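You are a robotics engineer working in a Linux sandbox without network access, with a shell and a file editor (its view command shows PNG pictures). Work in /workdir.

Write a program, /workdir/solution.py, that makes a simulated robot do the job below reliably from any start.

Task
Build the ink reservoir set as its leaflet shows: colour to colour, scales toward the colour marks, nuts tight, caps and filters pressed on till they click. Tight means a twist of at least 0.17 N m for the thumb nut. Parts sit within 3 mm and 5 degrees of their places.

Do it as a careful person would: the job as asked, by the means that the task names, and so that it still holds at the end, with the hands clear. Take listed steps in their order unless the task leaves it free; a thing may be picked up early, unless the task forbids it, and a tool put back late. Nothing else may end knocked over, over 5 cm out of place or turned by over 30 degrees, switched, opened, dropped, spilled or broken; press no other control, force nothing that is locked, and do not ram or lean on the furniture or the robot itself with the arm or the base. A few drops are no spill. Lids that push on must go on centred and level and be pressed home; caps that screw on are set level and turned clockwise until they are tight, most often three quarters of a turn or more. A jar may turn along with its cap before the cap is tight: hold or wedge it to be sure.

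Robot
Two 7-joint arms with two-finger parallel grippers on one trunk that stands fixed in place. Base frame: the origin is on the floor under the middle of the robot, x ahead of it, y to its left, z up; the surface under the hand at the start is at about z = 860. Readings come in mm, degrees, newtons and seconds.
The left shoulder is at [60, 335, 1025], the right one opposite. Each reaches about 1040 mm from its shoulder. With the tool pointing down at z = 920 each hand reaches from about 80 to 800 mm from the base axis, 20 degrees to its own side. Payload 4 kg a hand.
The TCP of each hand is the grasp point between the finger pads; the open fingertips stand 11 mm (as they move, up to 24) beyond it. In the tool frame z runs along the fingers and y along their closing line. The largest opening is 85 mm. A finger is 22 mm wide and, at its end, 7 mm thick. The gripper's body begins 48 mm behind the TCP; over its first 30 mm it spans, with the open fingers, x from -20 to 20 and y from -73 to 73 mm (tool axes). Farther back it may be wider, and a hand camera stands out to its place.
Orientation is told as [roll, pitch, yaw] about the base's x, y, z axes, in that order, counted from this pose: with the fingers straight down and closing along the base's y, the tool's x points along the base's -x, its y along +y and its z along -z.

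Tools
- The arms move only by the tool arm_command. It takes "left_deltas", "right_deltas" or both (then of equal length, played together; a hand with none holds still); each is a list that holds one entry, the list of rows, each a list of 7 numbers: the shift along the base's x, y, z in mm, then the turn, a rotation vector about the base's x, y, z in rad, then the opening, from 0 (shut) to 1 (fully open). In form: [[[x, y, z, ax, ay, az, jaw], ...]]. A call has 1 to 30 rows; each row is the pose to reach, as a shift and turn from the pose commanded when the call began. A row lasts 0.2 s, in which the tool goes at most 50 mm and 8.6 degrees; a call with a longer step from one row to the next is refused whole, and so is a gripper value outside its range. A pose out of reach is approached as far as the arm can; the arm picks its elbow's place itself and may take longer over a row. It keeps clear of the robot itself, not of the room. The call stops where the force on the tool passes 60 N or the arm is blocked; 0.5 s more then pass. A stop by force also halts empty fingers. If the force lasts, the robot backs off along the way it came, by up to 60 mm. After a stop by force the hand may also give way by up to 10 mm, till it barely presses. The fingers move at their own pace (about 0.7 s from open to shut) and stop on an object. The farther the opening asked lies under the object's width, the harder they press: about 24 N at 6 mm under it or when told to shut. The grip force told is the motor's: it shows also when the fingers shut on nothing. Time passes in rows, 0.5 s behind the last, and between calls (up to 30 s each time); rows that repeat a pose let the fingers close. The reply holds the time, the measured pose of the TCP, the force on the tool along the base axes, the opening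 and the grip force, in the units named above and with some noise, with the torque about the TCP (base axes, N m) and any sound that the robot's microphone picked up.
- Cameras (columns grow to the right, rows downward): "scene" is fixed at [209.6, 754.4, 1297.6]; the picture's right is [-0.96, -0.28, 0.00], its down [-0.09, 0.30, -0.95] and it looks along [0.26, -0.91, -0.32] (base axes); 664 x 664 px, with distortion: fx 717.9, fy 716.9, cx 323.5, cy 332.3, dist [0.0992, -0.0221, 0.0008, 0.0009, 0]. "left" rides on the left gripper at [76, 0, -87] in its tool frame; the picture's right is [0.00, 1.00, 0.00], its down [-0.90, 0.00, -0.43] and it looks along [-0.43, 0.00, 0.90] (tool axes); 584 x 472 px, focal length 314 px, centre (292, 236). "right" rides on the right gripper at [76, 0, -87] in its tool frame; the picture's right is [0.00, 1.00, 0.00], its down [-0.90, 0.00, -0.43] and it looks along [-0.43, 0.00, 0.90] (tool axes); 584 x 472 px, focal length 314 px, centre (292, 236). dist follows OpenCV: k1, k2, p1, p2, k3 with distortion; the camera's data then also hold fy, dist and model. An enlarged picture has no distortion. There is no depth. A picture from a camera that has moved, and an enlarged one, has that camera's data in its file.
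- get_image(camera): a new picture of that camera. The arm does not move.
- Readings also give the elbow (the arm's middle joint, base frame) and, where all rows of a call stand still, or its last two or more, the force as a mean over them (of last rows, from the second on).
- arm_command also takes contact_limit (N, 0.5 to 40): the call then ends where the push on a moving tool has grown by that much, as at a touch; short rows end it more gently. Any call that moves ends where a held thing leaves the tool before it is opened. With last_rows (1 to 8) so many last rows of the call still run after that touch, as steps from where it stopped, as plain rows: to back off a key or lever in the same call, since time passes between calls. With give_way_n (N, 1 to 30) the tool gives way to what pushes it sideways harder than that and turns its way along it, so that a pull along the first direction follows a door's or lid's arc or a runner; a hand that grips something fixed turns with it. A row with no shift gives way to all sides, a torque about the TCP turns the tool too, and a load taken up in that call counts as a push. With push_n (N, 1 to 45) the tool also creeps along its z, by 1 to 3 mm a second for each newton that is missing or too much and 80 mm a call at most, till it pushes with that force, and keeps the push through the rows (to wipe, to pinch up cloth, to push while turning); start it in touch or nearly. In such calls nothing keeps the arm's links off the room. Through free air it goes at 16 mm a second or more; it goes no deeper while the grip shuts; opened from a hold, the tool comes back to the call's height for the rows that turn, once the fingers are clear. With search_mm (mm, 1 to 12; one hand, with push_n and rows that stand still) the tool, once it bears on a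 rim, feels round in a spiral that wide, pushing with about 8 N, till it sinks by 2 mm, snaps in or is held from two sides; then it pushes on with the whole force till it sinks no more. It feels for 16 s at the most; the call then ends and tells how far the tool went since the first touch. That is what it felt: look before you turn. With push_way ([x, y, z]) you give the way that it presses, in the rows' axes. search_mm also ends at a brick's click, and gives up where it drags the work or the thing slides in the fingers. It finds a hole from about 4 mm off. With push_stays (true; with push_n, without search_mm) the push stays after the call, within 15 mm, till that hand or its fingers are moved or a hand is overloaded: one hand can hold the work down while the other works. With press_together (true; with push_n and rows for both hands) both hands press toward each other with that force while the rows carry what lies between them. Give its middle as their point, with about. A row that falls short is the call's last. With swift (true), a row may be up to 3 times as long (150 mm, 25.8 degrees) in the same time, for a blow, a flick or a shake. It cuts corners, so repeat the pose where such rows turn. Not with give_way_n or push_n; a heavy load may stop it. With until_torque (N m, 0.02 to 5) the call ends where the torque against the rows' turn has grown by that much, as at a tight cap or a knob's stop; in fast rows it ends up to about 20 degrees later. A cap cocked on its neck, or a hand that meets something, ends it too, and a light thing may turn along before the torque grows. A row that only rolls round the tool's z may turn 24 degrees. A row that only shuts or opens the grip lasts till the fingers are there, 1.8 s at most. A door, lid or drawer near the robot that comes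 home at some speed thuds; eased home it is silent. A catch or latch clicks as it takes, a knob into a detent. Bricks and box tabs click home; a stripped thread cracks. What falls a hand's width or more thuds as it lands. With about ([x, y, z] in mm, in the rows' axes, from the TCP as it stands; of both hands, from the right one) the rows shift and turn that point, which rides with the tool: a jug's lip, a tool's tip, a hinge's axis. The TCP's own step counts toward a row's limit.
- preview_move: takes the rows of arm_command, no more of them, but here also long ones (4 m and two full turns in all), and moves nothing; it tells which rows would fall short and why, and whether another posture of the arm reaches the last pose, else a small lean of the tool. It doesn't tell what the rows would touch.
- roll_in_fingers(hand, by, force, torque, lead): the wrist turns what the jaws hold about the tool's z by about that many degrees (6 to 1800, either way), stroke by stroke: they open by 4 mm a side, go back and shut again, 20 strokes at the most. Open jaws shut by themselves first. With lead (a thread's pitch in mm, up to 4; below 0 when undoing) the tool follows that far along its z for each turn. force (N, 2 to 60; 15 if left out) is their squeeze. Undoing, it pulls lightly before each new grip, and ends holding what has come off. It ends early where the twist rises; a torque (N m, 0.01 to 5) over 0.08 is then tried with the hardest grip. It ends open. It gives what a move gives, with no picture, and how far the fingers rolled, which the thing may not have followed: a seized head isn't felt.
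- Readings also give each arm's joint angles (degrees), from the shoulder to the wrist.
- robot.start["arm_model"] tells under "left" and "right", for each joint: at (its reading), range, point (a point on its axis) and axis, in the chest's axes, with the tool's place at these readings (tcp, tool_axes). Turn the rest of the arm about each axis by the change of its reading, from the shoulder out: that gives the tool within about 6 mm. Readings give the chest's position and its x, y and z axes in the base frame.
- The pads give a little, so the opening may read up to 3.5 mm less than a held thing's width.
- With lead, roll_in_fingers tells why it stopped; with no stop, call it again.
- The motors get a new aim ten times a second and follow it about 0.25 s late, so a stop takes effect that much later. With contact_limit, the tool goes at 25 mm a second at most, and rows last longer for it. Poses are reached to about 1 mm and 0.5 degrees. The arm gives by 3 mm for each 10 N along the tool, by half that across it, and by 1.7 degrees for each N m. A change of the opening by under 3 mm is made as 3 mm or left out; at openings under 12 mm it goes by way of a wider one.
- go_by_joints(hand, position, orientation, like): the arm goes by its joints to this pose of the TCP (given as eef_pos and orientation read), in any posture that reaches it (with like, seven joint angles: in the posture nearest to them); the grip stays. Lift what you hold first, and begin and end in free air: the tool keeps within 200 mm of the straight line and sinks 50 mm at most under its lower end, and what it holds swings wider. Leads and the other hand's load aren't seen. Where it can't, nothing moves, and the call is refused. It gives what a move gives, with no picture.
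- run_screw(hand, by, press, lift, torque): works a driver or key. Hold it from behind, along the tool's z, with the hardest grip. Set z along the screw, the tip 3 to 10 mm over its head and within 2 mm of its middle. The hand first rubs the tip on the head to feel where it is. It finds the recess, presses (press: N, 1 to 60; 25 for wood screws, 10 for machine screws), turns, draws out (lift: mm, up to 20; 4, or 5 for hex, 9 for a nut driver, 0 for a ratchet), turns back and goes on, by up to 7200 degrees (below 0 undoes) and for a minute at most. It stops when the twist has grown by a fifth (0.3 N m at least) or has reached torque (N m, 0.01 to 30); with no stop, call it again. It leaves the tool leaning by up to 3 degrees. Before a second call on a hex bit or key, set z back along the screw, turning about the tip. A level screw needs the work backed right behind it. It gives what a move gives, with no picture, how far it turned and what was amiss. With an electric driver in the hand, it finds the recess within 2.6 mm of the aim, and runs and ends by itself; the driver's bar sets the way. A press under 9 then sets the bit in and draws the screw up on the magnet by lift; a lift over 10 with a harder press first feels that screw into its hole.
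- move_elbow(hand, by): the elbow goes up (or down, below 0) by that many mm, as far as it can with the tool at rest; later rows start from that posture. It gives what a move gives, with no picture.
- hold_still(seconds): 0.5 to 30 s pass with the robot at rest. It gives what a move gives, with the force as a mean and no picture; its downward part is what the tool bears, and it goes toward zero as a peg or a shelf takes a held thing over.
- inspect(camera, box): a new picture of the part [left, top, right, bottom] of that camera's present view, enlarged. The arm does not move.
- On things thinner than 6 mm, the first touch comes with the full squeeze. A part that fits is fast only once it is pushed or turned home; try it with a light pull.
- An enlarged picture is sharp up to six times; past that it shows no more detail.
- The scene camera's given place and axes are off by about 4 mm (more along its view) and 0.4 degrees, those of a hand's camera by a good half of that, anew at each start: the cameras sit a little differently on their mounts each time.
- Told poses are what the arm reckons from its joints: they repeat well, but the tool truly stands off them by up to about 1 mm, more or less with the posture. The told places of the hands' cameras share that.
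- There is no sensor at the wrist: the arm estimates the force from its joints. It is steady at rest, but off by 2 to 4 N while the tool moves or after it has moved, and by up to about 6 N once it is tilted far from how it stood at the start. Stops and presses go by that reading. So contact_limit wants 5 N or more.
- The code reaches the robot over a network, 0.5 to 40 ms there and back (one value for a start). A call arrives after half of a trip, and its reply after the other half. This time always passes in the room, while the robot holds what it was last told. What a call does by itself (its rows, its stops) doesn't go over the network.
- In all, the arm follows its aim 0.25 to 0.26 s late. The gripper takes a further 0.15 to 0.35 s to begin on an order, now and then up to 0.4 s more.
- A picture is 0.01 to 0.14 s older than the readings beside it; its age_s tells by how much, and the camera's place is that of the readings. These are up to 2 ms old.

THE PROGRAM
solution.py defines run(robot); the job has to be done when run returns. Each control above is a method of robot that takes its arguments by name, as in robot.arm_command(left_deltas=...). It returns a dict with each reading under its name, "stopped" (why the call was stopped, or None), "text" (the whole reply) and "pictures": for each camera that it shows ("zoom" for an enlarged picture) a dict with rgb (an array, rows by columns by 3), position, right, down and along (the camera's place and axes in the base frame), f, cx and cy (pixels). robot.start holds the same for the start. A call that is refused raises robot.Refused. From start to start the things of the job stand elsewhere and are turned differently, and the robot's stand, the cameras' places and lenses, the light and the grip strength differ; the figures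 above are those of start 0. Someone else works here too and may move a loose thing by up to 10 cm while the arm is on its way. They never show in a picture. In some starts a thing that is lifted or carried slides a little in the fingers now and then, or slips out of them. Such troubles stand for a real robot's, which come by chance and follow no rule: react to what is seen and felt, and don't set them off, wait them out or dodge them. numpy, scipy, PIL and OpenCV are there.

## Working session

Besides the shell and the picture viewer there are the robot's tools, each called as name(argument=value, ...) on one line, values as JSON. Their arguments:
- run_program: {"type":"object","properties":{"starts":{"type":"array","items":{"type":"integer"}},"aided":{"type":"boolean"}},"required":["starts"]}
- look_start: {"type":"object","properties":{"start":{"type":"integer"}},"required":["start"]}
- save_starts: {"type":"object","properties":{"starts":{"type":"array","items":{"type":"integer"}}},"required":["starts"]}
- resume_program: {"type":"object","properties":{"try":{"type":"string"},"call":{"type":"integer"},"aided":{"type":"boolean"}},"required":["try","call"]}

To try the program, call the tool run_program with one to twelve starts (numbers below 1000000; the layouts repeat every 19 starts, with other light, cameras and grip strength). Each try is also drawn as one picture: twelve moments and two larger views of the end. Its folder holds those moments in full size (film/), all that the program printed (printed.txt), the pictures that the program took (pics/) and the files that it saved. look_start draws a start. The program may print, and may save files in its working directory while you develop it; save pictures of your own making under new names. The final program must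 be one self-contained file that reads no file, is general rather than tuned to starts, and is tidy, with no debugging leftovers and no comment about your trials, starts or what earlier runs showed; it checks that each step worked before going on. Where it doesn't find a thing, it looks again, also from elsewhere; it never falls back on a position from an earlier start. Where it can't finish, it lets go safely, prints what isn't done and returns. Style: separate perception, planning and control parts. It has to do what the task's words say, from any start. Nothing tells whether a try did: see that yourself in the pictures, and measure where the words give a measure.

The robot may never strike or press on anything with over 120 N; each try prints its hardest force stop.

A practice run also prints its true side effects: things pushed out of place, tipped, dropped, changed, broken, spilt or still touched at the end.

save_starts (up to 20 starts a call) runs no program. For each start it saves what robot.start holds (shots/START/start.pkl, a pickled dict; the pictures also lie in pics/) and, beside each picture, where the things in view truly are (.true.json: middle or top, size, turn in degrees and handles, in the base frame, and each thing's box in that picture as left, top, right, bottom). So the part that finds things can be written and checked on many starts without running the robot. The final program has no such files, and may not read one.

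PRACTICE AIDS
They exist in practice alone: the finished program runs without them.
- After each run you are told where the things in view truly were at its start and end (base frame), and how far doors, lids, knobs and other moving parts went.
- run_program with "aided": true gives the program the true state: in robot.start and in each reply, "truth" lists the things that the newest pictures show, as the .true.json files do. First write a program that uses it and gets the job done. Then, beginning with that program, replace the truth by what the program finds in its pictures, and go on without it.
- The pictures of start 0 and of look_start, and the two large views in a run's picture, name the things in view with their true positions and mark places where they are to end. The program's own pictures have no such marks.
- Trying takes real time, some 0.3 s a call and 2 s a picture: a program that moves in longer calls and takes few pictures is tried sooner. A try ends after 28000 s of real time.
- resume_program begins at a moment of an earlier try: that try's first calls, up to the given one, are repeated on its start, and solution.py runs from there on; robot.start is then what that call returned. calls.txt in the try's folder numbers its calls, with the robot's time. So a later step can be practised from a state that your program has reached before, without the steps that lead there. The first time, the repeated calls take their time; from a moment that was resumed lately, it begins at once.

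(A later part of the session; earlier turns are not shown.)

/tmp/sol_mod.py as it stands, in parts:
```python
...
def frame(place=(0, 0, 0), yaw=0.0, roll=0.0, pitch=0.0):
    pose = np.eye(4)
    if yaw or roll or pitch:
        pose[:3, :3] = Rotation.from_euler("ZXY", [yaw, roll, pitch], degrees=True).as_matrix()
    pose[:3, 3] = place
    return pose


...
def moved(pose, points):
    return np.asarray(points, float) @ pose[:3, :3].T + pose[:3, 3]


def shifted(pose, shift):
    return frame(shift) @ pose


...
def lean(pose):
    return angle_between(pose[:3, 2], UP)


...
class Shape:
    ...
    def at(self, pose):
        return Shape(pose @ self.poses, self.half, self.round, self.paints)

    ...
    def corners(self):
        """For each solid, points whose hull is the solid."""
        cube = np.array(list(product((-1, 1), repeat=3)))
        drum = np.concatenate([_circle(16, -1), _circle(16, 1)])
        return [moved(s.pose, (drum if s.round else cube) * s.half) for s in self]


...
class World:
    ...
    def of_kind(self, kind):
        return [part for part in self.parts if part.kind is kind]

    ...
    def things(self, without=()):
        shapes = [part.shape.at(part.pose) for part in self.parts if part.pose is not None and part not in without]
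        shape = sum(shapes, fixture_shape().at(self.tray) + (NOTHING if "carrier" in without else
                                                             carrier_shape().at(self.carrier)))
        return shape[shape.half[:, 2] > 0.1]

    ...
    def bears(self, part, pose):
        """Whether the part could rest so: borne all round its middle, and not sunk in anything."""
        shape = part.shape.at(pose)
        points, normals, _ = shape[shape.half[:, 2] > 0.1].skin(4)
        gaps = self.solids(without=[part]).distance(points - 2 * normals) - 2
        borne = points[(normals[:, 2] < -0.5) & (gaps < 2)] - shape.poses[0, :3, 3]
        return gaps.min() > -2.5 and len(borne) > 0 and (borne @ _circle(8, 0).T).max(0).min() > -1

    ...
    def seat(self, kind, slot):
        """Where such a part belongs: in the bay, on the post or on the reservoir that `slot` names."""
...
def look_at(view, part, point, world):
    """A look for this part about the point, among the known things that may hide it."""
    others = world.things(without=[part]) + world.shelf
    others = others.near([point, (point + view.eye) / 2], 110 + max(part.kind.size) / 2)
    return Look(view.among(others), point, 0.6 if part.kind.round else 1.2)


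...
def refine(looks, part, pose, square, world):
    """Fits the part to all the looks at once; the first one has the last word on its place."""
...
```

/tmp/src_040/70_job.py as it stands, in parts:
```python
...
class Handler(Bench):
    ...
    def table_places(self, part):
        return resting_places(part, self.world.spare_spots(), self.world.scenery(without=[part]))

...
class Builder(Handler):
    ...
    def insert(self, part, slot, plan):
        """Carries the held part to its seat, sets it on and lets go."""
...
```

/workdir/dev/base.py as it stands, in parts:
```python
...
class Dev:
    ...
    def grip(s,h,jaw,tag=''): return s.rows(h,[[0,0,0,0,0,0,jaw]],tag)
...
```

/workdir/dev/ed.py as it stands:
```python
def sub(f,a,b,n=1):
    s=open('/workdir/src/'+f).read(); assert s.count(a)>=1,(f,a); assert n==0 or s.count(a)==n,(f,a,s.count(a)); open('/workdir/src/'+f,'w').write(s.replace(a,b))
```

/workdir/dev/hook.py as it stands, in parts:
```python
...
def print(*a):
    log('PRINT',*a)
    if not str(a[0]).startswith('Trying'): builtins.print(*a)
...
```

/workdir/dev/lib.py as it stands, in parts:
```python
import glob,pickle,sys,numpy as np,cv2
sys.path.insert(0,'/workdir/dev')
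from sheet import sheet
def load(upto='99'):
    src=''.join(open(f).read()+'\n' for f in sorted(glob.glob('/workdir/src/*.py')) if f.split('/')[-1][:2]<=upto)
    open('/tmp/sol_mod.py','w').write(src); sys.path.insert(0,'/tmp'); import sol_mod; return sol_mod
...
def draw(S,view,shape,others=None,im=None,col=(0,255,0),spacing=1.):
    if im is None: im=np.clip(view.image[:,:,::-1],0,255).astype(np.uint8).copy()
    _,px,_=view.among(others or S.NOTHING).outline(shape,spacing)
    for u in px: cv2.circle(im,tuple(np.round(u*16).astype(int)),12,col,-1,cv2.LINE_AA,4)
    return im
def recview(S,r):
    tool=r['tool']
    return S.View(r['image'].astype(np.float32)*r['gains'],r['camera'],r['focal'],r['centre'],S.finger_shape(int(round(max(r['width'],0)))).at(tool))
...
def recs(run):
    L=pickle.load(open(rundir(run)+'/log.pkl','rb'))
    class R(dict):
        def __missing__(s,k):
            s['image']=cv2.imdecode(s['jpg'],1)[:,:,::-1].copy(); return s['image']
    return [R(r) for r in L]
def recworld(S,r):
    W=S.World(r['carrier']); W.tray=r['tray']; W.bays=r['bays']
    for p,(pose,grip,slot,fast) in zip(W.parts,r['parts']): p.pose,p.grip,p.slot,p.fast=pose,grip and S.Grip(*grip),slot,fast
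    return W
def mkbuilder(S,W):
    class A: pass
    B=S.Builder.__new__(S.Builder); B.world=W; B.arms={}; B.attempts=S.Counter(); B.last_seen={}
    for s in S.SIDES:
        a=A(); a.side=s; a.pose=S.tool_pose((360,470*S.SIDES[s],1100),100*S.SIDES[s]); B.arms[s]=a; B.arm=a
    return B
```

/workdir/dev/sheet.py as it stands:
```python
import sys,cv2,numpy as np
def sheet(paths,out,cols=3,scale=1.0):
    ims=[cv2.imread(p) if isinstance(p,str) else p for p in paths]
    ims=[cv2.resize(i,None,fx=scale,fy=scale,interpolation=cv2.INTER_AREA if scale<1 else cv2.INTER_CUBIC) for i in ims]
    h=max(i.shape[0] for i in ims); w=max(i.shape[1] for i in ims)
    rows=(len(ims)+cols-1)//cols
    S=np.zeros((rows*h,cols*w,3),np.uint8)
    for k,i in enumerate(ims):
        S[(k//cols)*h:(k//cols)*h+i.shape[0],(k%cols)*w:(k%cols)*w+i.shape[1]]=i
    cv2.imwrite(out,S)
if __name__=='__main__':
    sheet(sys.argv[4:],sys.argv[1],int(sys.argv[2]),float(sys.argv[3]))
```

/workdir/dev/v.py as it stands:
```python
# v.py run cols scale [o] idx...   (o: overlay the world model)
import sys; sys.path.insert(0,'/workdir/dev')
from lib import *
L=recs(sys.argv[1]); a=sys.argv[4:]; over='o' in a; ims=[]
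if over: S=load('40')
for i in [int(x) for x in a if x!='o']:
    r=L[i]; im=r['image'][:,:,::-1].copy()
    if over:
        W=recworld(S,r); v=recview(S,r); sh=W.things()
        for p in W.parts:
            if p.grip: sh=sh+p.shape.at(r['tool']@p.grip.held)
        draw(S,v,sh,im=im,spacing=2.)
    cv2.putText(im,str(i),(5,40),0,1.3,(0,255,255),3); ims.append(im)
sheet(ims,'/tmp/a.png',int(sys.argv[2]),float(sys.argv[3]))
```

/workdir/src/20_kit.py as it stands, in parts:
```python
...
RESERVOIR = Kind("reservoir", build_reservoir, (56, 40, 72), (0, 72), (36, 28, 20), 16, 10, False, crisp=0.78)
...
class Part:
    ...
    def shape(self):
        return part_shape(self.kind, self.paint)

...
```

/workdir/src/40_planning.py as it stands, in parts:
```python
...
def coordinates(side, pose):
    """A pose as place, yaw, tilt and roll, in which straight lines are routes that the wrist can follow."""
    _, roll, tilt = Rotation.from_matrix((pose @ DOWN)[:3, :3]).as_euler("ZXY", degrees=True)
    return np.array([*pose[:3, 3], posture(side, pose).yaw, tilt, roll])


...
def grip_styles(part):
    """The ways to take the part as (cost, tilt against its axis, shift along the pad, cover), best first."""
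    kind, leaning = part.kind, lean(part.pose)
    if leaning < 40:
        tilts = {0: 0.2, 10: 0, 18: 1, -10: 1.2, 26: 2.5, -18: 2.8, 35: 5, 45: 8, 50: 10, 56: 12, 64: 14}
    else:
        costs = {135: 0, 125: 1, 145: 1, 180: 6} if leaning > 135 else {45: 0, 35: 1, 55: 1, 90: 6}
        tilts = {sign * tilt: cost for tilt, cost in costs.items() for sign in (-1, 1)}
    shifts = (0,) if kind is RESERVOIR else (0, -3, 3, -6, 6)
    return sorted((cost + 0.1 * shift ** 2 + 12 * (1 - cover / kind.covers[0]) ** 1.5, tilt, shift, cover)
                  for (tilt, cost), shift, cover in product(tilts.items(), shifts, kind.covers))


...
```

```bash
cd /workdir; cat runs/041_start66/log.txt | cut -c1-190 | head -120; tail -3 runs/041_start66/log.txt
```

```text
   2 1057  > advance thumb nut [1]
   2 1057    > seek thumb nut
   9 1070      check pink filler cap -> True [304.4, -50.0, 861.8]^0.2 n1  #1 
  10 1070      check blue vent filter -> True [406.9, 6.6, 860.1]^0.0 n1  #2 
  11 1070      identify [264.5, 33.7, 866.9] -> None thumb nut [260.3, 33.3, 873.8]^0.0  #3 
  11 1070    > free thumb nut
  11 1070      > set_aside thumb nut
  11 1070        plan thumb nut -> T8.2 right held[0.0, 0.0, 12.6]^0.0 pick[260, 33, 886, 0, 0, 0] place[355, 131, 887, 0, 0, 0]  (13.5s)
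  16 1090        check thumb nut -> True [260.2, 33.5, 873.8]^0.0 n2  #4 
  20 1096        feel [260.2, 33.5, 886.4] [-0.0, -0.0, -1.0] 10 -> -0.2 at[260.4, 33.7, 886.2]^0.3 w32.8 F-0.2 T0.41 
  23 1098        fit_held thumb nut -> S0.73 [0.1, 0.0, 12.6]^0.0  w24.4 #6 
  23 1098        > put_down thumb nut T8.2 right held[0.0, 0.0, 12.6]^0.0 pick[260, 33, 886, 0, 0, 0] place[355, 131, 887, 0, 0, 0]
  25 1099          fit_held thumb nut -> S0.84 [0.1, 0.1, 12.7]^0.1  w24.4 #7 
  27 1101          fit_held thumb nut -> S0.84 [0.1, -0.2, 12.2]^0.1  w24.4 #8 
  29 1102          fit_held thumb nut -> S0.75 [0.1, -0.2, 12.5]^0.1  w24.4 #9 
  33 1106          feel [0.0, 0.0, 886.0] [-0.0, -0.0, -1.0] 6 -> -0.1 at[355.7, 131.0, 885.8]^0.4 w24.4 F-0.3 T0.27 
  37 1109          check thumb nut -> True [355.0, 130.9, 873.8]^0.0 n1  #10 
  37 1109  > advance thumb nut [1]
  37 1109    > free thumb nut
  37 1109      > set_aside thumb nut
  37 1109        plan thumb nut -> T8.2 right held[0.0, 0.0, 12.6]^0.0 pick[355, 131, 886, 0, 0, 0] place[305, 41, 887, 0, 0, 0]  (14.8s)
  43 1127        check thumb nut -> True [355.3, 130.9, 873.8]^0.0 n1  #11 
  46 1132        feel [355.3, 130.9, 886.4] [-0.0, -0.0, -1.0] 10 -> -0.9 at[355.6, 130.9, 885.5]^0.1 w32.4 F-0.5 T0.31 
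  49 1134        fit_held thumb nut -> S0.67 [-0.1, -0.1, 12.6]^0.0  w24.4 #13 
  49 1134        > put_down thumb nut T8.2 right held[0.0, 0.0, 12.6]^0.0 pick[355, 131, 886, 0, 0, 0] place[305, 41, 887, 0, 0, 0]
  51 1135          fit_held thumb nut -> S0.76 [-0.1, -0.0, 12.8]^0.0  w24.4 #14 
  53 1137          fit_held thumb nut -> S0.83 [-0.1, -0.2, 12.6]^0.0  w24.4 #15 
  55 1138          fit_held thumb nut -> S0.73 [-0.1, 0.1, 12.6]^0.0  w24.4 #16 
  58 1142          feel [0.0, 0.0, 886.1] [-0.0, -0.0, -1.0] 6 -> 0.1 at[304.5, 40.6, 886.3]^0.1 w24.4 F-2.1 T0.29 
  62 1145          check thumb nut -> True [304.3, 40.3, 873.8]^0.0 n1  #17 
  62 1145  > advance thumb nut [1]
  62 1145    > free thumb nut
  62 1145      > set_aside thumb nut
  62 1145        plan thumb nut -> T8.2 right held[0.0, -0.0, 12.6]^0.0 pick[304, 40, 886, -15, 0, 0] place[355, 131, 887, 0, 0, 0]  (13.1s)
  68 1163        check thumb nut -> True [304.0, 40.4, 873.8]^0.0 n1  #18 
  70 1163        check blue vent filter -> True [407.3, 6.5, 860.1]^0.0 n2  #20 
  74 1171        feel [304.0, 40.4, 886.4] [-0.0, -0.0, -1.0] 10 -> -0.4 at[304.6, 39.9, 886.0]^0.2 w32.0 F-0.1 T0.31 
  77 1173        fit_held thumb nut -> S0.68 [0.0, -0.1, 12.6]^0.0  w23.6 #21 
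  77 1173        > put_down thumb nut T8.2 right held[0.0, -0.0, 12.6]^0.0 pick[304, 40, 886, -15, 0, 0] place[355, 131, 887, 0, 0, 0]
  79 1174          fit_held thumb nut -> S0.78 [0.0, -0.1, 13.2]^0.0  w23.6 #22 
  81 1176          fit_held thumb nut -> S0.83 [0.0, -0.1, 12.2]^0.0  w23.6 #23 
  83 1177          fit_held thumb nut -> S0.73 [0.0, -0.1, 13.1]^0.0  w23.6 #24 
  87 1182          feel [0.0, 0.0, 886.5] [-0.0, -0.0, -1.0] 6 -> -0.0 at[354.8, 130.5, 886.5]^0.1 w23.6 F-2.2 T0.18 
  91 1184          check thumb nut -> True [354.7, 130.4, 873.8]^0.0 n1  #25 
  91 1184  > advance thumb nut [1]
  91 1184    > free thumb nut
  91 1184      > set_aside thumb nut
  91 1184        plan thumb nut -> T8.2 right held[0.0, 0.0, 12.6]^0.0 pick[355, 130, 886, 15, 0, 0] place[305, 41, 887, 0, 0, 0]  (17.8s)
  97 1204        check thumb nut -> True [354.4, 130.3, 873.8]^0.0 n1  #26 
 100 1209        feel [354.4, 130.3, 886.4] [-0.0, -0.0, -1.0] 10 -> -0.1 at[354.2, 130.5, 886.4]^0.1 w31.6 F-1.3 T0.2 
 103 1211        fit_held thumb nut -> S0.70 [0.4, -0.2, 12.6]^0.0  w24.4 #28 
 103 1211        > put_down thumb nut T8.2 right held[0.0, 0.0, 12.6]^0.0 pick[355, 130, 886, 15, 0, 0] place[305, 41, 887, 0, 0, 0]
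 105 1212          fit_held thumb nut -> S0.85 [0.4, -0.2, 12.6]^0.0  w24.4 #29 
 107 1214          fit_held thumb nut -> S0.91 [0.4, -0.3, 12.1]^0.1  w24.4 #30 
 109 1215          fit_held thumb nut -> S0.79 [0.4, -0.2, 12.6]^0.1  w24.4 #31 
 113 1219          feel [0.0, 0.0, 886.1] [-0.0, -0.0, -1.0] 6 -> 0.5 at[305.3, 40.6, 886.6]^0.5 w24.4 F-1.4 T0.24 
 117 1222          check thumb nut -> True [305.1, 40.5, 873.9]^0.5 n1  #32 
 117 1222  > advance thumb nut [1]
 117 1222    > free thumb nut
 117 1222      > set_aside thumb nut
 117 1222        plan thumb nut -> T8.7 left held[0.0, 0.0, 12.6]^0.0 pick[305, 41, 887, 0, 0, 0] place[355, 131, 887, 0, 0, 0]  (17.2s)
 125 1251        check thumb nut -> True [305.3, 40.3, 873.9]^0.5 n1  #33 
 130 1257        feel [305.2, 40.3, 886.5] [-0.0, -0.0, -1.0] 10 -> -0.7 at[305.4, 40.4, 885.8]^0.3 w32.8 F0.0 T0.13 
 133 1259        fit_held thumb nut -> S0.75 [-0.2, -0.2, 12.6]^0.0  w24.4 #35 
 133 1259        > put_down thumb nut T8.7 left held[0.0, 0.0, 12.6]^0.0 pick[305, 41, 887, 0, 0, 0] place[355, 131, 887, 0, 0, 0]
 135 1261          fit_held thumb nut -> S0.91 [-0.2, -0.2, 12.3]^0.0  w24.4 #36 
 137 1262          fit_held thumb nut -> S0.88 [-0.2, -0.2, 11.9]^0.0  w24.4 #37 
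 139 1263          fit_held thumb nut -> S0.76 [-0.2, -0.1, 12.4]^0.1  w24.4 #38 
 143 1268          feel [0.0, 0.0, 885.9] [-0.0, -0.0, -1.0] 6 -> 0.1 at[354.1, 131.1, 886.0]^0.5 w24.4 F-0.6 T0.17 
 147 1271          check thumb nut -> True [354.0, 130.9, 873.8]^0.0 n1  #39 
 147 1271  > advance thumb nut [1]
 147 1271    > free thumb nut
 147 1271      > set_aside thumb nut
 147 1271        plan thumb nut -> T8.2 left held[0.0, 0.0, 12.6]^0.0 pick[354, 131, 886, 0, 0, 0] place[305, 41, 887, 0, 0, 0]  (11.7s)
 152 1286        check thumb nut -> True [353.9, 130.8, 873.8]^0.0 n1  #40 
 154 1290        feel [353.9, 130.8, 886.4] [-0.0, -0.0, -1.0] 10 -> -0.3 at[354.0, 131.1, 886.2]^0.3 w32.0 F0.6 T-0.02 
 157 1292        fit_held thumb nut -> S0.74 [-0.4, -0.1, 12.6]^0.0  w24.4 #42 
 157 1292        > put_down thumb nut T8.2 left held[0.0, 0.0, 12.6]^0.0 pick[354, 131, 886, 0, 0, 0] place[305, 41, 887, 0, 0, 0]
 159 1293          fit_held thumb nut -> S0.87 [-0.4, -0.2, 12.5]^0.0  w24.4 #43 
 161 1294          fit_held thumb nut -> S0.86 [-0.4, 0.1, 12.4]^0.1  w24.4 #44 
 163 1295          fit_held thumb nut -> S0.76 [-0.4, -0.0, 12.5]^0.1  w24.4 #45 
 167 1300          feel [0.0, 0.0, 885.9] [-0.0, -0.0, -1.0] 6 -> -0.1 at[304.8, 41.4, 885.9]^0.5 w24.4 F1.7 T0.16 
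 171 1302          check thumb nut -> True [304.1, 40.6, 873.8]^0.0 n1  #46 
 171 1302  > advance thumb nut [1]
 171 1302    > free thumb nut
 171 1302      > set_aside thumb nut
 171 1302        plan thumb nut -> T8.2 left held[0.0, -0.0, 12.6]^0.0 pick[304, 41, 886, -15, 0, 0] place[355, 131, 887, 0, 0, 0]  (13.1s)
 177 1321        check thumb nut -> True [304.5, 40.7, 873.8]^0.0 n1  #47 
 182 1328        feel [304.5, 40.7, 886.4] [-0.0, -0.0, -1.0] 10 -> -0.4 at[304.6, 40.9, 886.1]^0.4 w32.0 F1.3 T0.11 
 185 1330        fit_held thumb nut -> S0.71 [-0.1, 0.1, 12.6]^0.0  w23.6 #49 
 185 1330        > put_down thumb nut T8.2 left held[0.0, -0.0, 12.6]^0.0 pick[304, 41, 886, -15, 0, 0] place[355, 131, 887, 0, 0, 0]
 187 1332          fit_held thumb nut -> S0.84 [-0.1, -0.2, 12.7]^0.0  w23.6 #50 
 189 1333          fit_held thumb nut -> S0.83 [-0.1, -0.0, 13.2]^0.1  w23.6 #51 
 191 1334          fit_held thumb nut -> S0.80 [-0.1, -0.0, 12.5]^0.1  w23.6 #52 
 195 1339          feel [0.0, 0.0, 885.9] [-0.0, -0.0, -1.0] 6 -> 0.2 at[355.3, 130.1, 886.1]^0.1 w23.6 F1.4 T0.16 
 199 1341          check thumb nut -> True [355.0, 130.1, 873.8]^0.0 n1  #53 
 199 1341  > advance thumb nut [1]
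 199 1341    > free thumb nut
 199 1341      > set_aside thumb nut
 199 1341        plan thumb nut -> T8.3 left held[0.0, -0.0, 12.6]^0.0 pick[355, 130, 886, 30, 0, 0] place[305, 41, 887, 0, 0, 0]  (14.8s)
 205 1362        check thumb nut -> True [354.8, 130.3, 873.8]^0.0 n2  #54 
 210 1368        feel [354.8, 130.3, 886.4] [-0.0, -0.0, -1.0] 10 -> -0.2 at[354.2, 130.7, 886.2]^0.2 w31.6 F-0.9 T0.03 
 213 1370        fit_held thumb nut -> S0.77 [-0.2, -0.1, 12.6]^0.0  w23.6 #56 
 213 1370        > put_down thumb nut T8.3 left held[0.0, -0.0, 12.6]^0.0 pick[355, 130, 886, 30, 0, 0] place[305, 41, 887, 0, 0, 0]
 215 1371          fit_held thumb nut -> S0.90 [-0.2, -0.2, 12.7]^0.0  w23.6 #57 
 217 1373          fit_held thumb nut -> S0.90 [-0.2, -0.3, 12.2]^0.0  w23.6 #58 
 219 1374          fit_held thumb nut -> S0.80 [-0.2, -0.2, 12.4]^0.0  w23.6 #59 
 223 1378          feel [0.0, 0.0, 885.9] [-0.0, -0.0, -1.0] 6 -> 0.3 at[304.8, 40.7, 886.2]^0.4 w23.6 F2.6 T0.15 
 227 1381          check thumb nut -> True [304.8, 40.6, 873.8]^0.0 n1  #60 
 227 1381  > advance thumb nut [1]
 227 1381    > free thumb nut
 227 1381      > set_aside thumb nut
 227 1381        plan thumb nut -> T8.7 right held[0.0, 0.0, 12.6]^0.0 pick[305, 41, 886, 0, 0, 0] place[355, 131, 887, 0, 0, 0]  (12.8s)
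 235 1406        check thumb nut -> True [304.7, 40.9, 873.8]^0.0 n1  #61 
 237 1406        check pink filler cap -> True [304.8, -50.6, 859.9]^0.0 n2  #63 
 241 1414        feel [304.7, 40.9, 886.4] [-0.0, -0.0, -1.0] 10 -> -0.5 at[304.6, 40.6, 886.0]^0.2 w32.4 F-2.1 T0.44 
 244 1416        fit_held thumb nut -> S0.69 [0.3, -0.3, 12.6]^0.0  w23.6 #64 
 244 1416        > put_down thumb nut T8.7 right held[0.0, 0.0, 12.6]^0.0 pick[305, 41, 886, 0, 0, 0] place[355, 131, 887, 0, 0, 0]
 246 1418          fit_held thumb nut -> S0.85 [0.3, -0.3, 12.6]^0.0  w23.6 #65 
 248 1419          fit_held thumb nut -> S0.84 [0.3, -0.0, 12.5]^0.0  w23.6 #66 
 821 2267  PRINT Not done: 4 x vent filter.
 821 2267  END real 1120 s
 821 2267  JOINTS [('left', [-50.0, 0.0, -66.0, 0.0, 0.0, 0.0, 0.0], [16.0, 32.0, 0.0, 119.0, 33.0, 95.0, 149.0]), ('right', [-28.0, 0.0, -39.0, 0.0, -11.0, 0.0, -138.0], [74.0, 45.0, 26.0, 106.0, 26.0, 93.0, 160.0])]
```

```bash
cd /workdir; python3 - <<'E'
import sys; sys.path.insert(0,'dev')
from ed import sub
sub('40_planning.py','''        costs = {135: 0, 125: 1, 145: 1, 180: 6} if leaning > 135 else {45: 0, 35: 1, 55: 1, 90: 6}
        tilts = {sign * tilt: cost for tilt, cost in costs.items() for sign in (-1, 1)}
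    shifts = (0,) if kind is RESERVOIR else (0, -3, 3, -6, 6)
    return sorted((cost + 0.1 * shift ** 2 + 12 * (1 - cover / kind.covers[0]) ** 1.5, tilt, shift, cover)
                  for (tilt, cost), shift, cover in product(tilts.items(), shifts, kind.covers))
''','''        shifts = {shift: 0.1 * shift ** 2 for shift in (0, -3, 3, -6, 6)}
    else:
        costs = {135: 0, 125: 1, 145: 1, 180: 9} if leaning > 135 else {45: 0, 35: 1, 55: 1, 90: 9}
        tilts = {sign * tilt: cost for tilt, cost in costs.items() for sign in (-1, 1)}
        shifts = {shift: 0.03 * shift ** 2 for shift in (0, -5, 5, -9.5, 9.5)}
    return sorted((tilts[tilt] + shifts[shift] + 12 * (1 - cover / kind.covers[0]) ** 1.5, tilt, shift, cover)
                  for tilt, shift, cover in product(tilts, (0,) if kind is RESERVOIR else shifts, kind.covers))
''')
sub('40_planning.py','''50: 10, 56: 12, 64: 14}
    else:
        shifts''','''50: 10, 56: 12, 64: 14}
        shifts''')
E
sed -n '/^def grip_styles/,/^def grip_spins/p' src/40_planning.py
cat > dev/t_right.py <<'E'
import sys,time; sys.path.insert(0,'dev')
from lib import *
S=load('70'); rng=np.random.default_rng(int(sys.argv[1]))
for kind in [getattr(S,k) for k in sys.argv[2:]]:
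  for pitch in (180,76 if kind is S.FILTER else 90):
    if kind is S.SEAL and pitch==180: continue
    for off in ((0,0),(100,-50)):
        W=S.World(S.frame((604+off[0],-50+off[1],871))); W.bays=dict(zip(S.INKS,S.BAYS))
        for k,slots in S.STAGES:
            if k is kind: break
            for p,slot in zip(W.of_kind(k),slots): p.pose=W.seat(k,slot); p.slot=slot; p.fast=True
        B=mkbuilder(S,W); part=W.of_kind(kind)[0]
        turn=S.frame(yaw=rng.uniform(0,360),pitch=pitch); foot=np.concatenate(part.shape.at(turn).corners())[:,2].min()
        xy=[(-300,40),(-100,-200),(105,-200)][rng.integers(3)]
        part.pose=S.shifted(turn,S.moved(W.tray,(*xy,(-5 if xy[0]==-100 else -11)))-S.UP*foot); out=[]; t=time.time()
        for step in range(6):
            if S.lean(part.pose)<40: break
            B.attempts[part]+=1
            plan=B.plan(part,B.table_places(part))
            if plan is None: out.append('None'); continue
            pose=plan.place@plan.grip.held; gap=np.concatenate(part.shape.at(pose).corners())[:,2].min()-860
            part.pose=S.shifted(pose,-S.UP*gap)
            out.append('c%.1f held%s t%d/%d gap%.1f ^%d'%(plan.cost,plan.grip.held[:3,3].round().tolist(),S.coordinates(plan.grip.side,plan.pick)[4],S.coordinates(plan.grip.side,plan.place)[4],gap,S.lean(part.pose)))
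        print(kind.name,pitch,off,xy,' | '.join(out),'%.0fs'%(time.time()-t),flush=True)
E
python3 dev/t_right.py 1 NUT SEAL & python3 dev/t_right.py 2 CAP FILTER; wait
```

```text
def grip_styles(part):
    """The ways to take the part as (cost, tilt against its axis, shift along the pad, cover), best first."""
    kind, leaning = part.kind, lean(part.pose)
    if leaning < 40:
        tilts = {0: 0.2, 10: 0, 18: 1, -10: 1.2, 26: 2.5, -18: 2.8, 35: 5, 45: 8, 50: 10, 56: 12, 64: 14}
        shifts = {shift: 0.1 * shift ** 2 for shift in (0, -3, 3, -6, 6)}
    else:
        costs = {135: 0, 125: 1, 145: 1, 180: 9} if leaning > 135 else {45: 0, 35: 1, 55: 1, 90: 9}
        tilts = {sign * tilt: cost for tilt, cost in costs.items() for sign in (-1, 1)}
        shifts = {shift: 0.03 * shift ** 2 for shift in (0, -5, 5, -9.5, 9.5)}
    return sorted((tilts[tilt] + shifts[shift] + 12 * (1 - cover / kind.covers[0]) ** 1.5, tilt, shift, cover)
                  for tilt, shift, cover in product(tilts, (0,) if kind is RESERVOIR else shifts, kind.covers))


def grip_spins(part):
filler cap 180 (0, 0) (-300, 40) c5.3 held[-0.0, -0.0, 19.0] t-45/45 gap2.7 ^90 | c5.5 held[5.0, 0.0, 29.0] t45/-45 gap3.0 ^0 16s
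thumb nut 180 (0, 0) (105, -200) c9.2 held[-1.0, 0.0, 18.0] t54/-35 gap1.4 ^90 | c5.1 held[-9.0, 0.0, 27.0] t-34/55 gap1.7 ^0 24s
filler cap 180 (100, -50) (-300, 40) c5.3 held[0.0, 0.0, 19.0] t45/-45 gap2.7 ^90 | c5.6 held[5.0, 0.0, 29.0] t44/-45 gap3.0 ^0 17s
filler cap 90 (0, 0) (-100, -200) c9.6 held[10.0, 0.0, 18.0] t0/0 gap0.0 ^89 | c5.5 held[-5.0, -0.0, 29.0] t-45/45 gap3.0 ^0 7s
thumb nut 180 (100, -50) (105, -200) c9.1 held[-1.0, -0.0, 18.0] t55/-35 gap1.4 ^89 | c6.0 held[-10.0, 0.0, 28.0] t-34/55 gap0.2 ^0 17s
filler cap 90 (100, -50) (-100, -200) c5.5 held[5.0, 0.0, 29.0] t44/-45 gap3.0 ^0 3s
thumb nut 90 (0, 0) (-300, 40) c4.8 held[-9.0, 0.0, 27.0] t-34/55 gap1.7 ^0 7s
thumb nut 90 (100, -50) (-300, 40) c4.6 held[-9.0, 0.0, 27.0] t-34/55 gap1.7 ^0 3s
port seal 90 (0, 0) (-300, 40) c9.7 held[-3.0, 0.0, 26.0] t-34/55 gap7.6 ^0 6s
vent filter 180 (0, 0) (105, -200) c13.6 held[4.0, -0.0, 15.0] t54/-35 gap4.7 ^89 | c3.1 held[-9.0, -0.0, 31.0] t-34/55 gap0.0 ^0 19s
vent filter 180 (100, -50) (-300, 40) c13.3 held[4.0, -0.0, 15.0] t54/-35 gap4.7 ^89 | c4.0 held[-9.0, -0.0, 31.0] t-34/55 gap0.0 ^0 18s
vent filter 76 (0, 0) (-300, 40) c2.3 held[-12.0, 0.0, 29.0] t-21/55 gap0.0 ^0 2s
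port seal 90 (100, -50) (-100, -200) c9.5 held[8.0, 0.0, 19.0] t0/0 gap0.0 ^89 | c9.0 held[8.0, 0.0, 19.0] t0/0 gap0.0 ^89 | c9.5 held[8.0, 0.0, 19.0] t0/0 gap0.0 ^89 | c9.3 held[-8.0, -0.0, 19.0] t0/0 gap0.0 ^89 | c9.7 held[-2.0, 0.0, 26.0] t-34/55 gap8.6 ^0 25s
vent filter 76 (100, -50) (-100, -200) c10.0 held[23.0, 0.0, 19.0] t-13/0 gap0.0 ^89 | c4.2 held[-9.0, 0.0, 31.0] t-34/55 gap0.0 ^0 4s
```

```bash
cd /workdir; python3 - <<'E'
import sys; sys.path.insert(0,'dev')
from ed import sub
sub('40_planning.py','180: 9} if leaning > 135 else {45: 0, 35: 1, 55: 1, 90: 9}','180: 14} if leaning > 135 else {45: 0, 35: 1, 55: 1, 90: 14}')
sub('40_planning.py','for shift in (0, -5, 5, -9.5, 9.5)}','for shift in (-1.2, 1.2, -5, 5, -9.5, 9.5)}')
E
python3 dev/t_right.py 3 NUT SEAL SEAL & python3 dev/t_right.py 4 CAP FILTER; wait; dev/mk.sh hook 40.66 616
```

```text
filler cap 180 (0, 0) (105, -200) c5.5 held[-0.0, 0.0, 19.0] t-45/45 gap2.7 ^90 | c4.8 held[6.0, 0.0, 29.0] t44/-45 gap2.2 ^0 12s
thumb nut 180 (0, 0) (-300, 40) c9.2 held[-1.0, 0.0, 18.0] t54/-35 gap1.4 ^89 | c4.9 held[6.0, 0.0, 29.0] t44/-45 gap2.2 ^0 18s
filler cap 180 (100, -50) (-100, -200) c5.3 held[0.0, -0.0, 19.0] t45/-44 gap2.7 ^90 | c4.7 held[6.0, 0.0, 29.0] t44/-45 gap2.2 ^0 8s
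filler cap 90 (0, 0) (-100, -200) c15.3 held[9.0, 0.0, 18.0] t0/0 gap0.0 ^89 | c4.7 held[-6.0, -0.0, 29.0] t-45/45 gap2.2 ^0 3s
filler cap 90 (100, -50) (-100, -200) c4.3 held[6.0, 0.0, 29.0] t44/-45 gap2.2 ^0 2s
thumb nut 180 (100, -50) (-300, 40) c8.9 held[-1.0, 0.0, 18.0] t54/-35 gap1.4 ^89 | c5.8 held[-10.0, -0.0, 28.0] t-35/55 gap0.2 ^0 11s
thumb nut 90 (0, 0) (-300, 40) c14.4 held[14.0, 0.0, 17.0] t0/0 gap0.0 ^89 | c5.0 held[6.0, 0.0, 29.0] t44/-45 gap2.2 ^0 6s
thumb nut 90 (100, -50) (-300, 40) c4.9 held[-9.0, 0.0, 27.0] t-34/55 gap1.7 ^0 3s
vent filter 180 (0, 0) (-100, -200) c13.2 held[4.0, -0.0, 15.0] t55/-35 gap4.7 ^89 | c3.0 held[-4.0, 0.0, 30.0] t-44/45 gap2.4 ^0 13s
port seal 90 (0, 0) (-300, 40) c14.3 held[7.0, 0.0, 19.0] t0/0 gap0.0 ^89 | c8.4 held[-1.0, 0.0, 27.0] t-45/45 gap7.2 ^0 5s
port seal 90 (100, -50) (-300, 40) c7.9 held[-1.0, -0.0, 27.0] t-44/45 gap7.2 ^0 7s
vent filter 180 (100, -50) (-300, 40) c13.3 held[4.0, 0.0, 15.0] t54/-35 gap4.7 ^89 | c4.1 held[-10.0, -0.0, 31.0] t-34/55 gap0.0 ^0 13s
vent filter 76 (0, 0) (-100, -200) c3.0 held[7.0, -0.0, 32.0] t31/-45 gap0.0 ^0 1s
vent filter 76 (100, -50) (105, -200) c2.8 held[4.0, 0.0, 30.0] t31/-45 gap2.4 ^0 1s
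port seal 90 (0, 0) (-100, -200) c14.2 held[7.0, 0.0, 19.0] t0/0 gap0.0 ^89 | c8.4 held[-1.0, 0.0, 27.0] t-45/45 gap7.2 ^0 7s
port seal 90 (100, -50) (-100, -200) c9.7 held[-2.0, 0.0, 27.0] t-44/45 gap6.2 ^0 2s
```

resume_program(try="040_start66", call=616)

```text
start 66: the program ran to its end; ended at 1765 s after 473 calls; force stops 0; side effects: none; picture: runs/042_start66/film.png
truly, at the start (base frame, mm): port seal middle [555.0, -297.0, 871.0], turned 7.0 degrees; black reservoir middle [616.0, 135.0, 910.0], turned -96.0 degrees; port seal middle [689.0, 114.0, 865.0], turned -105.0 degrees; blue reservoir middle [499.0, 117.0, 910.0], turned 92.0 degrees; port seal middle [682.0, 228.0, 865.0], turned 16.0 degrees; pink reservoir middle [588.0, 218.0, 910.0], turned 125.0 degrees; port seal middle [408.0, -153.0, 865.0], turned -73.0 degrees; yellow reservoir middle [506.0, 215.0, 910.0], turned -84.0 degrees; strap bar middle [461.0, -50.0, 878.0], turned -90.0 degrees; thumb nut middle [685.0, -182.0, 867.0], turned 102.0 degrees; thumb nut middle [466.0, -342.0, 873.0], turned 154.0 degrees; black filler cap middle [454.0, -241.0, 873.0], turned 8.0 degrees; blue filler cap middle [402.0, -335.0, 867.0], turned 138.0 degrees; pink filler cap middle [689.0, 2.0, 867.0], turned 27.0 degrees; yellow filler cap middle [690.0, -285.0, 867.0], turned 33.0 degrees; black vent filter middle [498.0, -92.0, 876.0], turned 91.0 degrees
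truly, at the end (base frame, mm): black reservoir middle [605.0, 26.0, 915.0], turned -90.0 degrees; blue reservoir middle [605.0, -24.0, 915.0], turned -90.0 degrees; pink reservoir middle [604.0, -74.0, 915.0], turned -90.0 degrees; yellow reservoir middle [605.0, -124.0, 915.0], turned -90.0 degrees; strap bar middle [609.0, -50.0, 947.0], turned -90.0 degrees; thumb nut middle [609.0, -166.0, 958.0], turned 97.0 degrees; thumb nut middle [609.0, 66.0, 958.0], turned -145.0 degrees; black filler cap middle [588.0, 26.0, 950.0], turned 25.0 degrees; blue filler cap middle [589.0, -24.0, 950.0], turned 139.0 degrees; pink filler cap middle [588.0, -74.0, 950.0], turned 58.0 degrees; yellow filler cap middle [589.0, -124.0, 950.0], turned 34.0 degrees; black vent filter middle [625.0, 26.0, 962.0], turned 91.0 degrees; blue vent filter middle [625.0, -24.0, 962.0], turned -91.0 degrees; pink vent filter middle [624.0, -74.0, 962.0], turned 118.0 degrees; yellow vent filter middle [625.0, -125.0, 962.0], turned -41.0 degrees; teal t-shirt middle [558.0, 380.0, 882.0], its own corners (two of the hem, then the upper outer ends) [[507.0, 357.0, 863.0], [562.0, 386.0, 862.0], [590.0, 318.0, 861.0], [514.0, 495.0, 861.0]], the middle of its top edge [603.0, 415.0, 862.0], 22% lying open
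```

```bash
cd /workdir; grep -v " turn " runs/042_start66/log.txt | head -52 | cut -c1-170; python3 dev/v.py 42.66 4 0.55 4 6 9 10 11 13 16 17 18 25 26 27
```

```text
   2 1057  > advance thumb nut [1]
   2 1057    > seek thumb nut
   9 1069      check pink filler cap -> True [304.9, -50.4, 859.9]^0.0 n1  #1 
  10 1069      check blue vent filter -> True [406.7, 6.8, 860.1]^0.0 n1  #2 
  11 1069      identify [260.4, 33.2, 866.9] -> None thumb nut [260.1, 33.3, 873.8]^0.0  #3 
  11 1069    > free thumb nut
  11 1069      > set_aside thumb nut
  11 1069        plan thumb nut -> T9.4 right held[-1.3, 0.0, 18.4]^55.0 pick[270, 23, 885, -45, 55, 0] place[364, 115, 888, -240, -35, 0]  (14.1s)
  16 1093        check thumb nut -> True [259.5, 33.6, 873.8]^0.0 n2  #4 
  21 1099        feel [269.6, 23.5, 885.5] [-0.0, -0.0, -1.0] 10 -> 0.0 at[270.1, 23.4, 885.5]^55.4 w32.8 F-0.5 T0.04 
  24 1101        fit_held thumb nut -> S0.58 [-0.9, 0.1, 19.0]^55.0  w23.6 #6 
  24 1101        > put_down thumb nut T9.4 right held[-1.3, 0.0, 18.4]^55.0 pick[270, 23, 885, -45, 55, 0] place[364, 115, 888, -240, -35, 0]
  26 1102          fit_held thumb nut -> S0.52 [-2.0, 0.1, 19.8]^55.0  w23.6 #7 
  29 1112          fit_held thumb nut -> S0.74 [-1.7, 0.2, 20.3]^55.0  w23.6 #8 
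  31 1113          fit_held thumb nut -> S0.84 [-1.7, 0.0, 20.2]^55.0  w23.6 #9 
  35 1118          feel [0.0, 0.0, 888.6] [-0.0, -0.0, -1.0] 6 -> -0.4 at[363.7, 113.6, 888.2]^35.2 w23.6 F-1.1 T0.35 
  39 1121          check thumb nut -> True [359.5, 123.4, 872.6]^90.0 n1  #10 
  39 1121  > advance thumb nut [1]
  39 1121    > free thumb nut
  39 1121      > set_aside thumb nut
  39 1121        plan thumb nut -> T4.4 right held[-9.1, -0.0, 27.0]^55.0 pick[348, 143, 890, -59, -35, 0] place[313, 26, 885, -60, 55, 0]  (4.4s)
  47 1138        check thumb nut -> True [359.3, 123.8, 872.4]^89.9 n2  #11 
  49 1138        check pink filler cap -> True [304.5, -52.5, 859.9]^0.0 n2  #13 
  50 1138        check blue vent filter -> True [407.5, 2.6, 860.1]^0.0 n1  #14 (3.0s)
  54 1148        feel [347.8, 143.6, 889.3] [-0.0, -0.0, -1.0] 10 -> -0.1 at[348.1, 143.3, 889.2]^35.1 w32.4 F-1.1 T0.25 
  57 1150        fit_held thumb nut -> S0.84 [-9.1, 0.1, 27.0]^55.0  w24.4 #15 
  57 1150        > put_down thumb nut T4.4 right held[-9.1, -0.0, 27.0]^55.0 pick[348, 143, 890, -59, -35, 0] place[313, 26, 885, -60, 55, 0]
  59 1152          fit_held thumb nut -> S0.90 [-9.2, 0.1, 26.8]^55.0  w24.4 #16 
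  61 1155          fit_held thumb nut -> S0.52 [-8.4, 0.1, 26.3]^55.0  w24.4 #17 
  63 1157          fit_held thumb nut -> S0.39 [-8.4, 0.0, 26.3]^55.0  w24.4 #18 
  67 1164          feel [0.0, 0.0, 883.2] [-0.0, -0.0, -1.0] 6 -> 0.2 at[313.4, 26.2, 883.4]^55.2 w24.4 F-0.2 T0.17 
  71 1167          check thumb nut -> True [305.2, 40.3, 861.5]^0.3 n1  #19 
  71 1167  > advance thumb nut [1]
  71 1167    plan thumb nut -> T0.1 right held[-0.5, 0.0, 27.1]^10.0 pick[305, 44, 888, -270, 10, 0] place[611, -163, 984, -315, 10, 0]  
  79 1182    check thumb nut -> True [305.6, 39.7, 861.5]^0.3 n1  #20 
  81 1182    check pink filler cap -> True [304.5, -50.3, 860.8]^0.4 n3  #22 
  82 1182    check blue vent filter -> True [405.3, 6.6, 861.1]^0.6 n2  #23 (3.7s)
  86 1192    feel [305.6, 43.8, 888.3] [-0.0, -0.0, -1.0] 10 -> 0.1 at[306.1, 43.3, 888.4]^9.8 w32.0 F-1.0 T0.28 
  89 1194    fit_held thumb nut -> S0.59 [-0.6, -0.1, 27.0]^10.0  w24.0 #24 
  91 1196    fit_held thumb nut -> S0.60 [-0.6, -0.3, 27.2]^10.0  w24.0 #25 
  93 1200    fit_held thumb nut -> S0.84 [-0.7, -0.2, 27.4]^10.0  w24.0 #26 
  95 1200    fit_held thumb nut -> S0.83 [-0.6, -0.2, 26.9]^10.0  w24.0 #27 
  96 1200    align thumb nut 1 -> [-0.2, 0.8, -0.0]^0.0  
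  99 1204    feel [0.0, 0.0, 983.0] [-0.0, -0.0, -1.0] 6 -> 3.0 at[610.2, -162.9, 986.0]^10.3 w24.0 F2.8 T0.24 
 104 1208    see_seated thumb nut -> S0.86 [608.1, -165.4, 957.1]^0.0  #29 
 104 1208    > tighten thumb nut
 109 1218      see_seated thumb nut -> S0.89 [608.2, -165.4, 957.3]^0.0  #30 
 113 1223      feel [0.0, 0.0, 984.2] [-0.0, -0.0, -1.0] 10 -> 0.0 at[608.8, -165.5, 984.3]^0.2 w38.0 F-0.6 T0.29 
 225 1458        STOP stopped in row 2 (right hand): the torque grew by the amount asked
 230 1467      see_seated thumb nut -> S0.83 [608.6, -165.2, 951.2]^0.0  #31 
 230 1467  > advance filler cap
 230 1467    plan black filler cap -> T3.7 right held[-0.0, 0.0, 27.8]^0.0 pick[454, -241, 894, -15, 0, 0] place[587, 25, 971, 1, 0, 0]  (5.0s)
```

View /tmp/a.png

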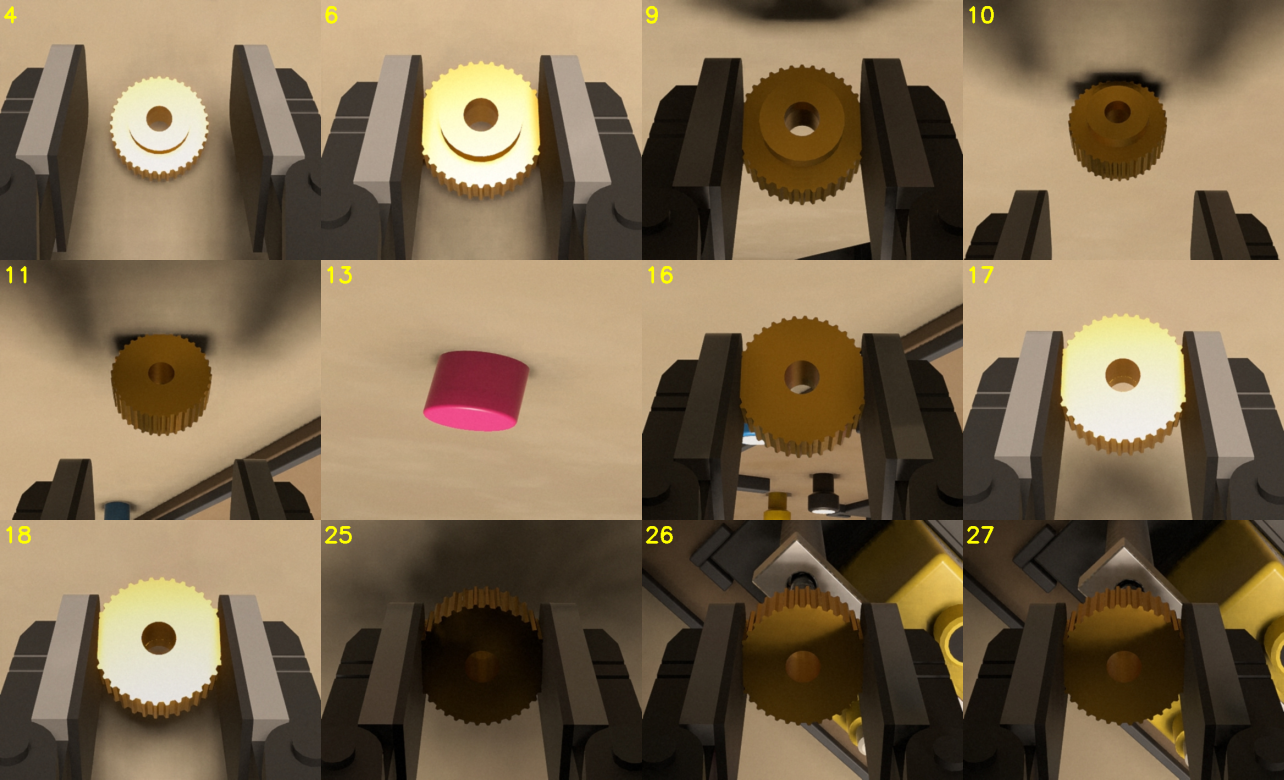

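```bash
cd /workdir; cat > /tmp/t.py <<'E'
import sys,re; sys.path.insert(0,'/workdir/dev')
from lib import *
S=load('40'); L=recs('40.58'); ims=[]
for i in (255,266,267,295,297,299,322,324):
    r=L[i]; im=r['image'][:,:,::-1].copy(); W=recworld(S,L[i+1] if i in(266,295,297,299,322,324) else r); v=recview(S,r)
    p=[p for p in W.of_kind(S.CAP) if p.paint=='pink'][0]
    if p.pose is not None:
        draw(S,v,p.shape.at(p.pose),W.things(without=[p]),im=im)
        look=S.look_at(v,p,p.middle,W); print(i,S.refine([look],p,p.pose,False,W).score, W.bears(p,p.pose))
    cv2.putText(im,str(i),(5,40),0,1.3,(0,255,255),3); ims.append(im)
sheet(ims,'/tmp/a.png',4,.6)
E
python3 /tmp/t.py
```

```text
255 0.3148590098484744 False
266 0.3259626471178019 True
267 0.03769874655792192 True
295 0.5769880790880617 False
297 0.7390454985286646 True
299 0.6221379413075002 False
322 0.7515554253963255 True
324 0.7418472401045015 False
```

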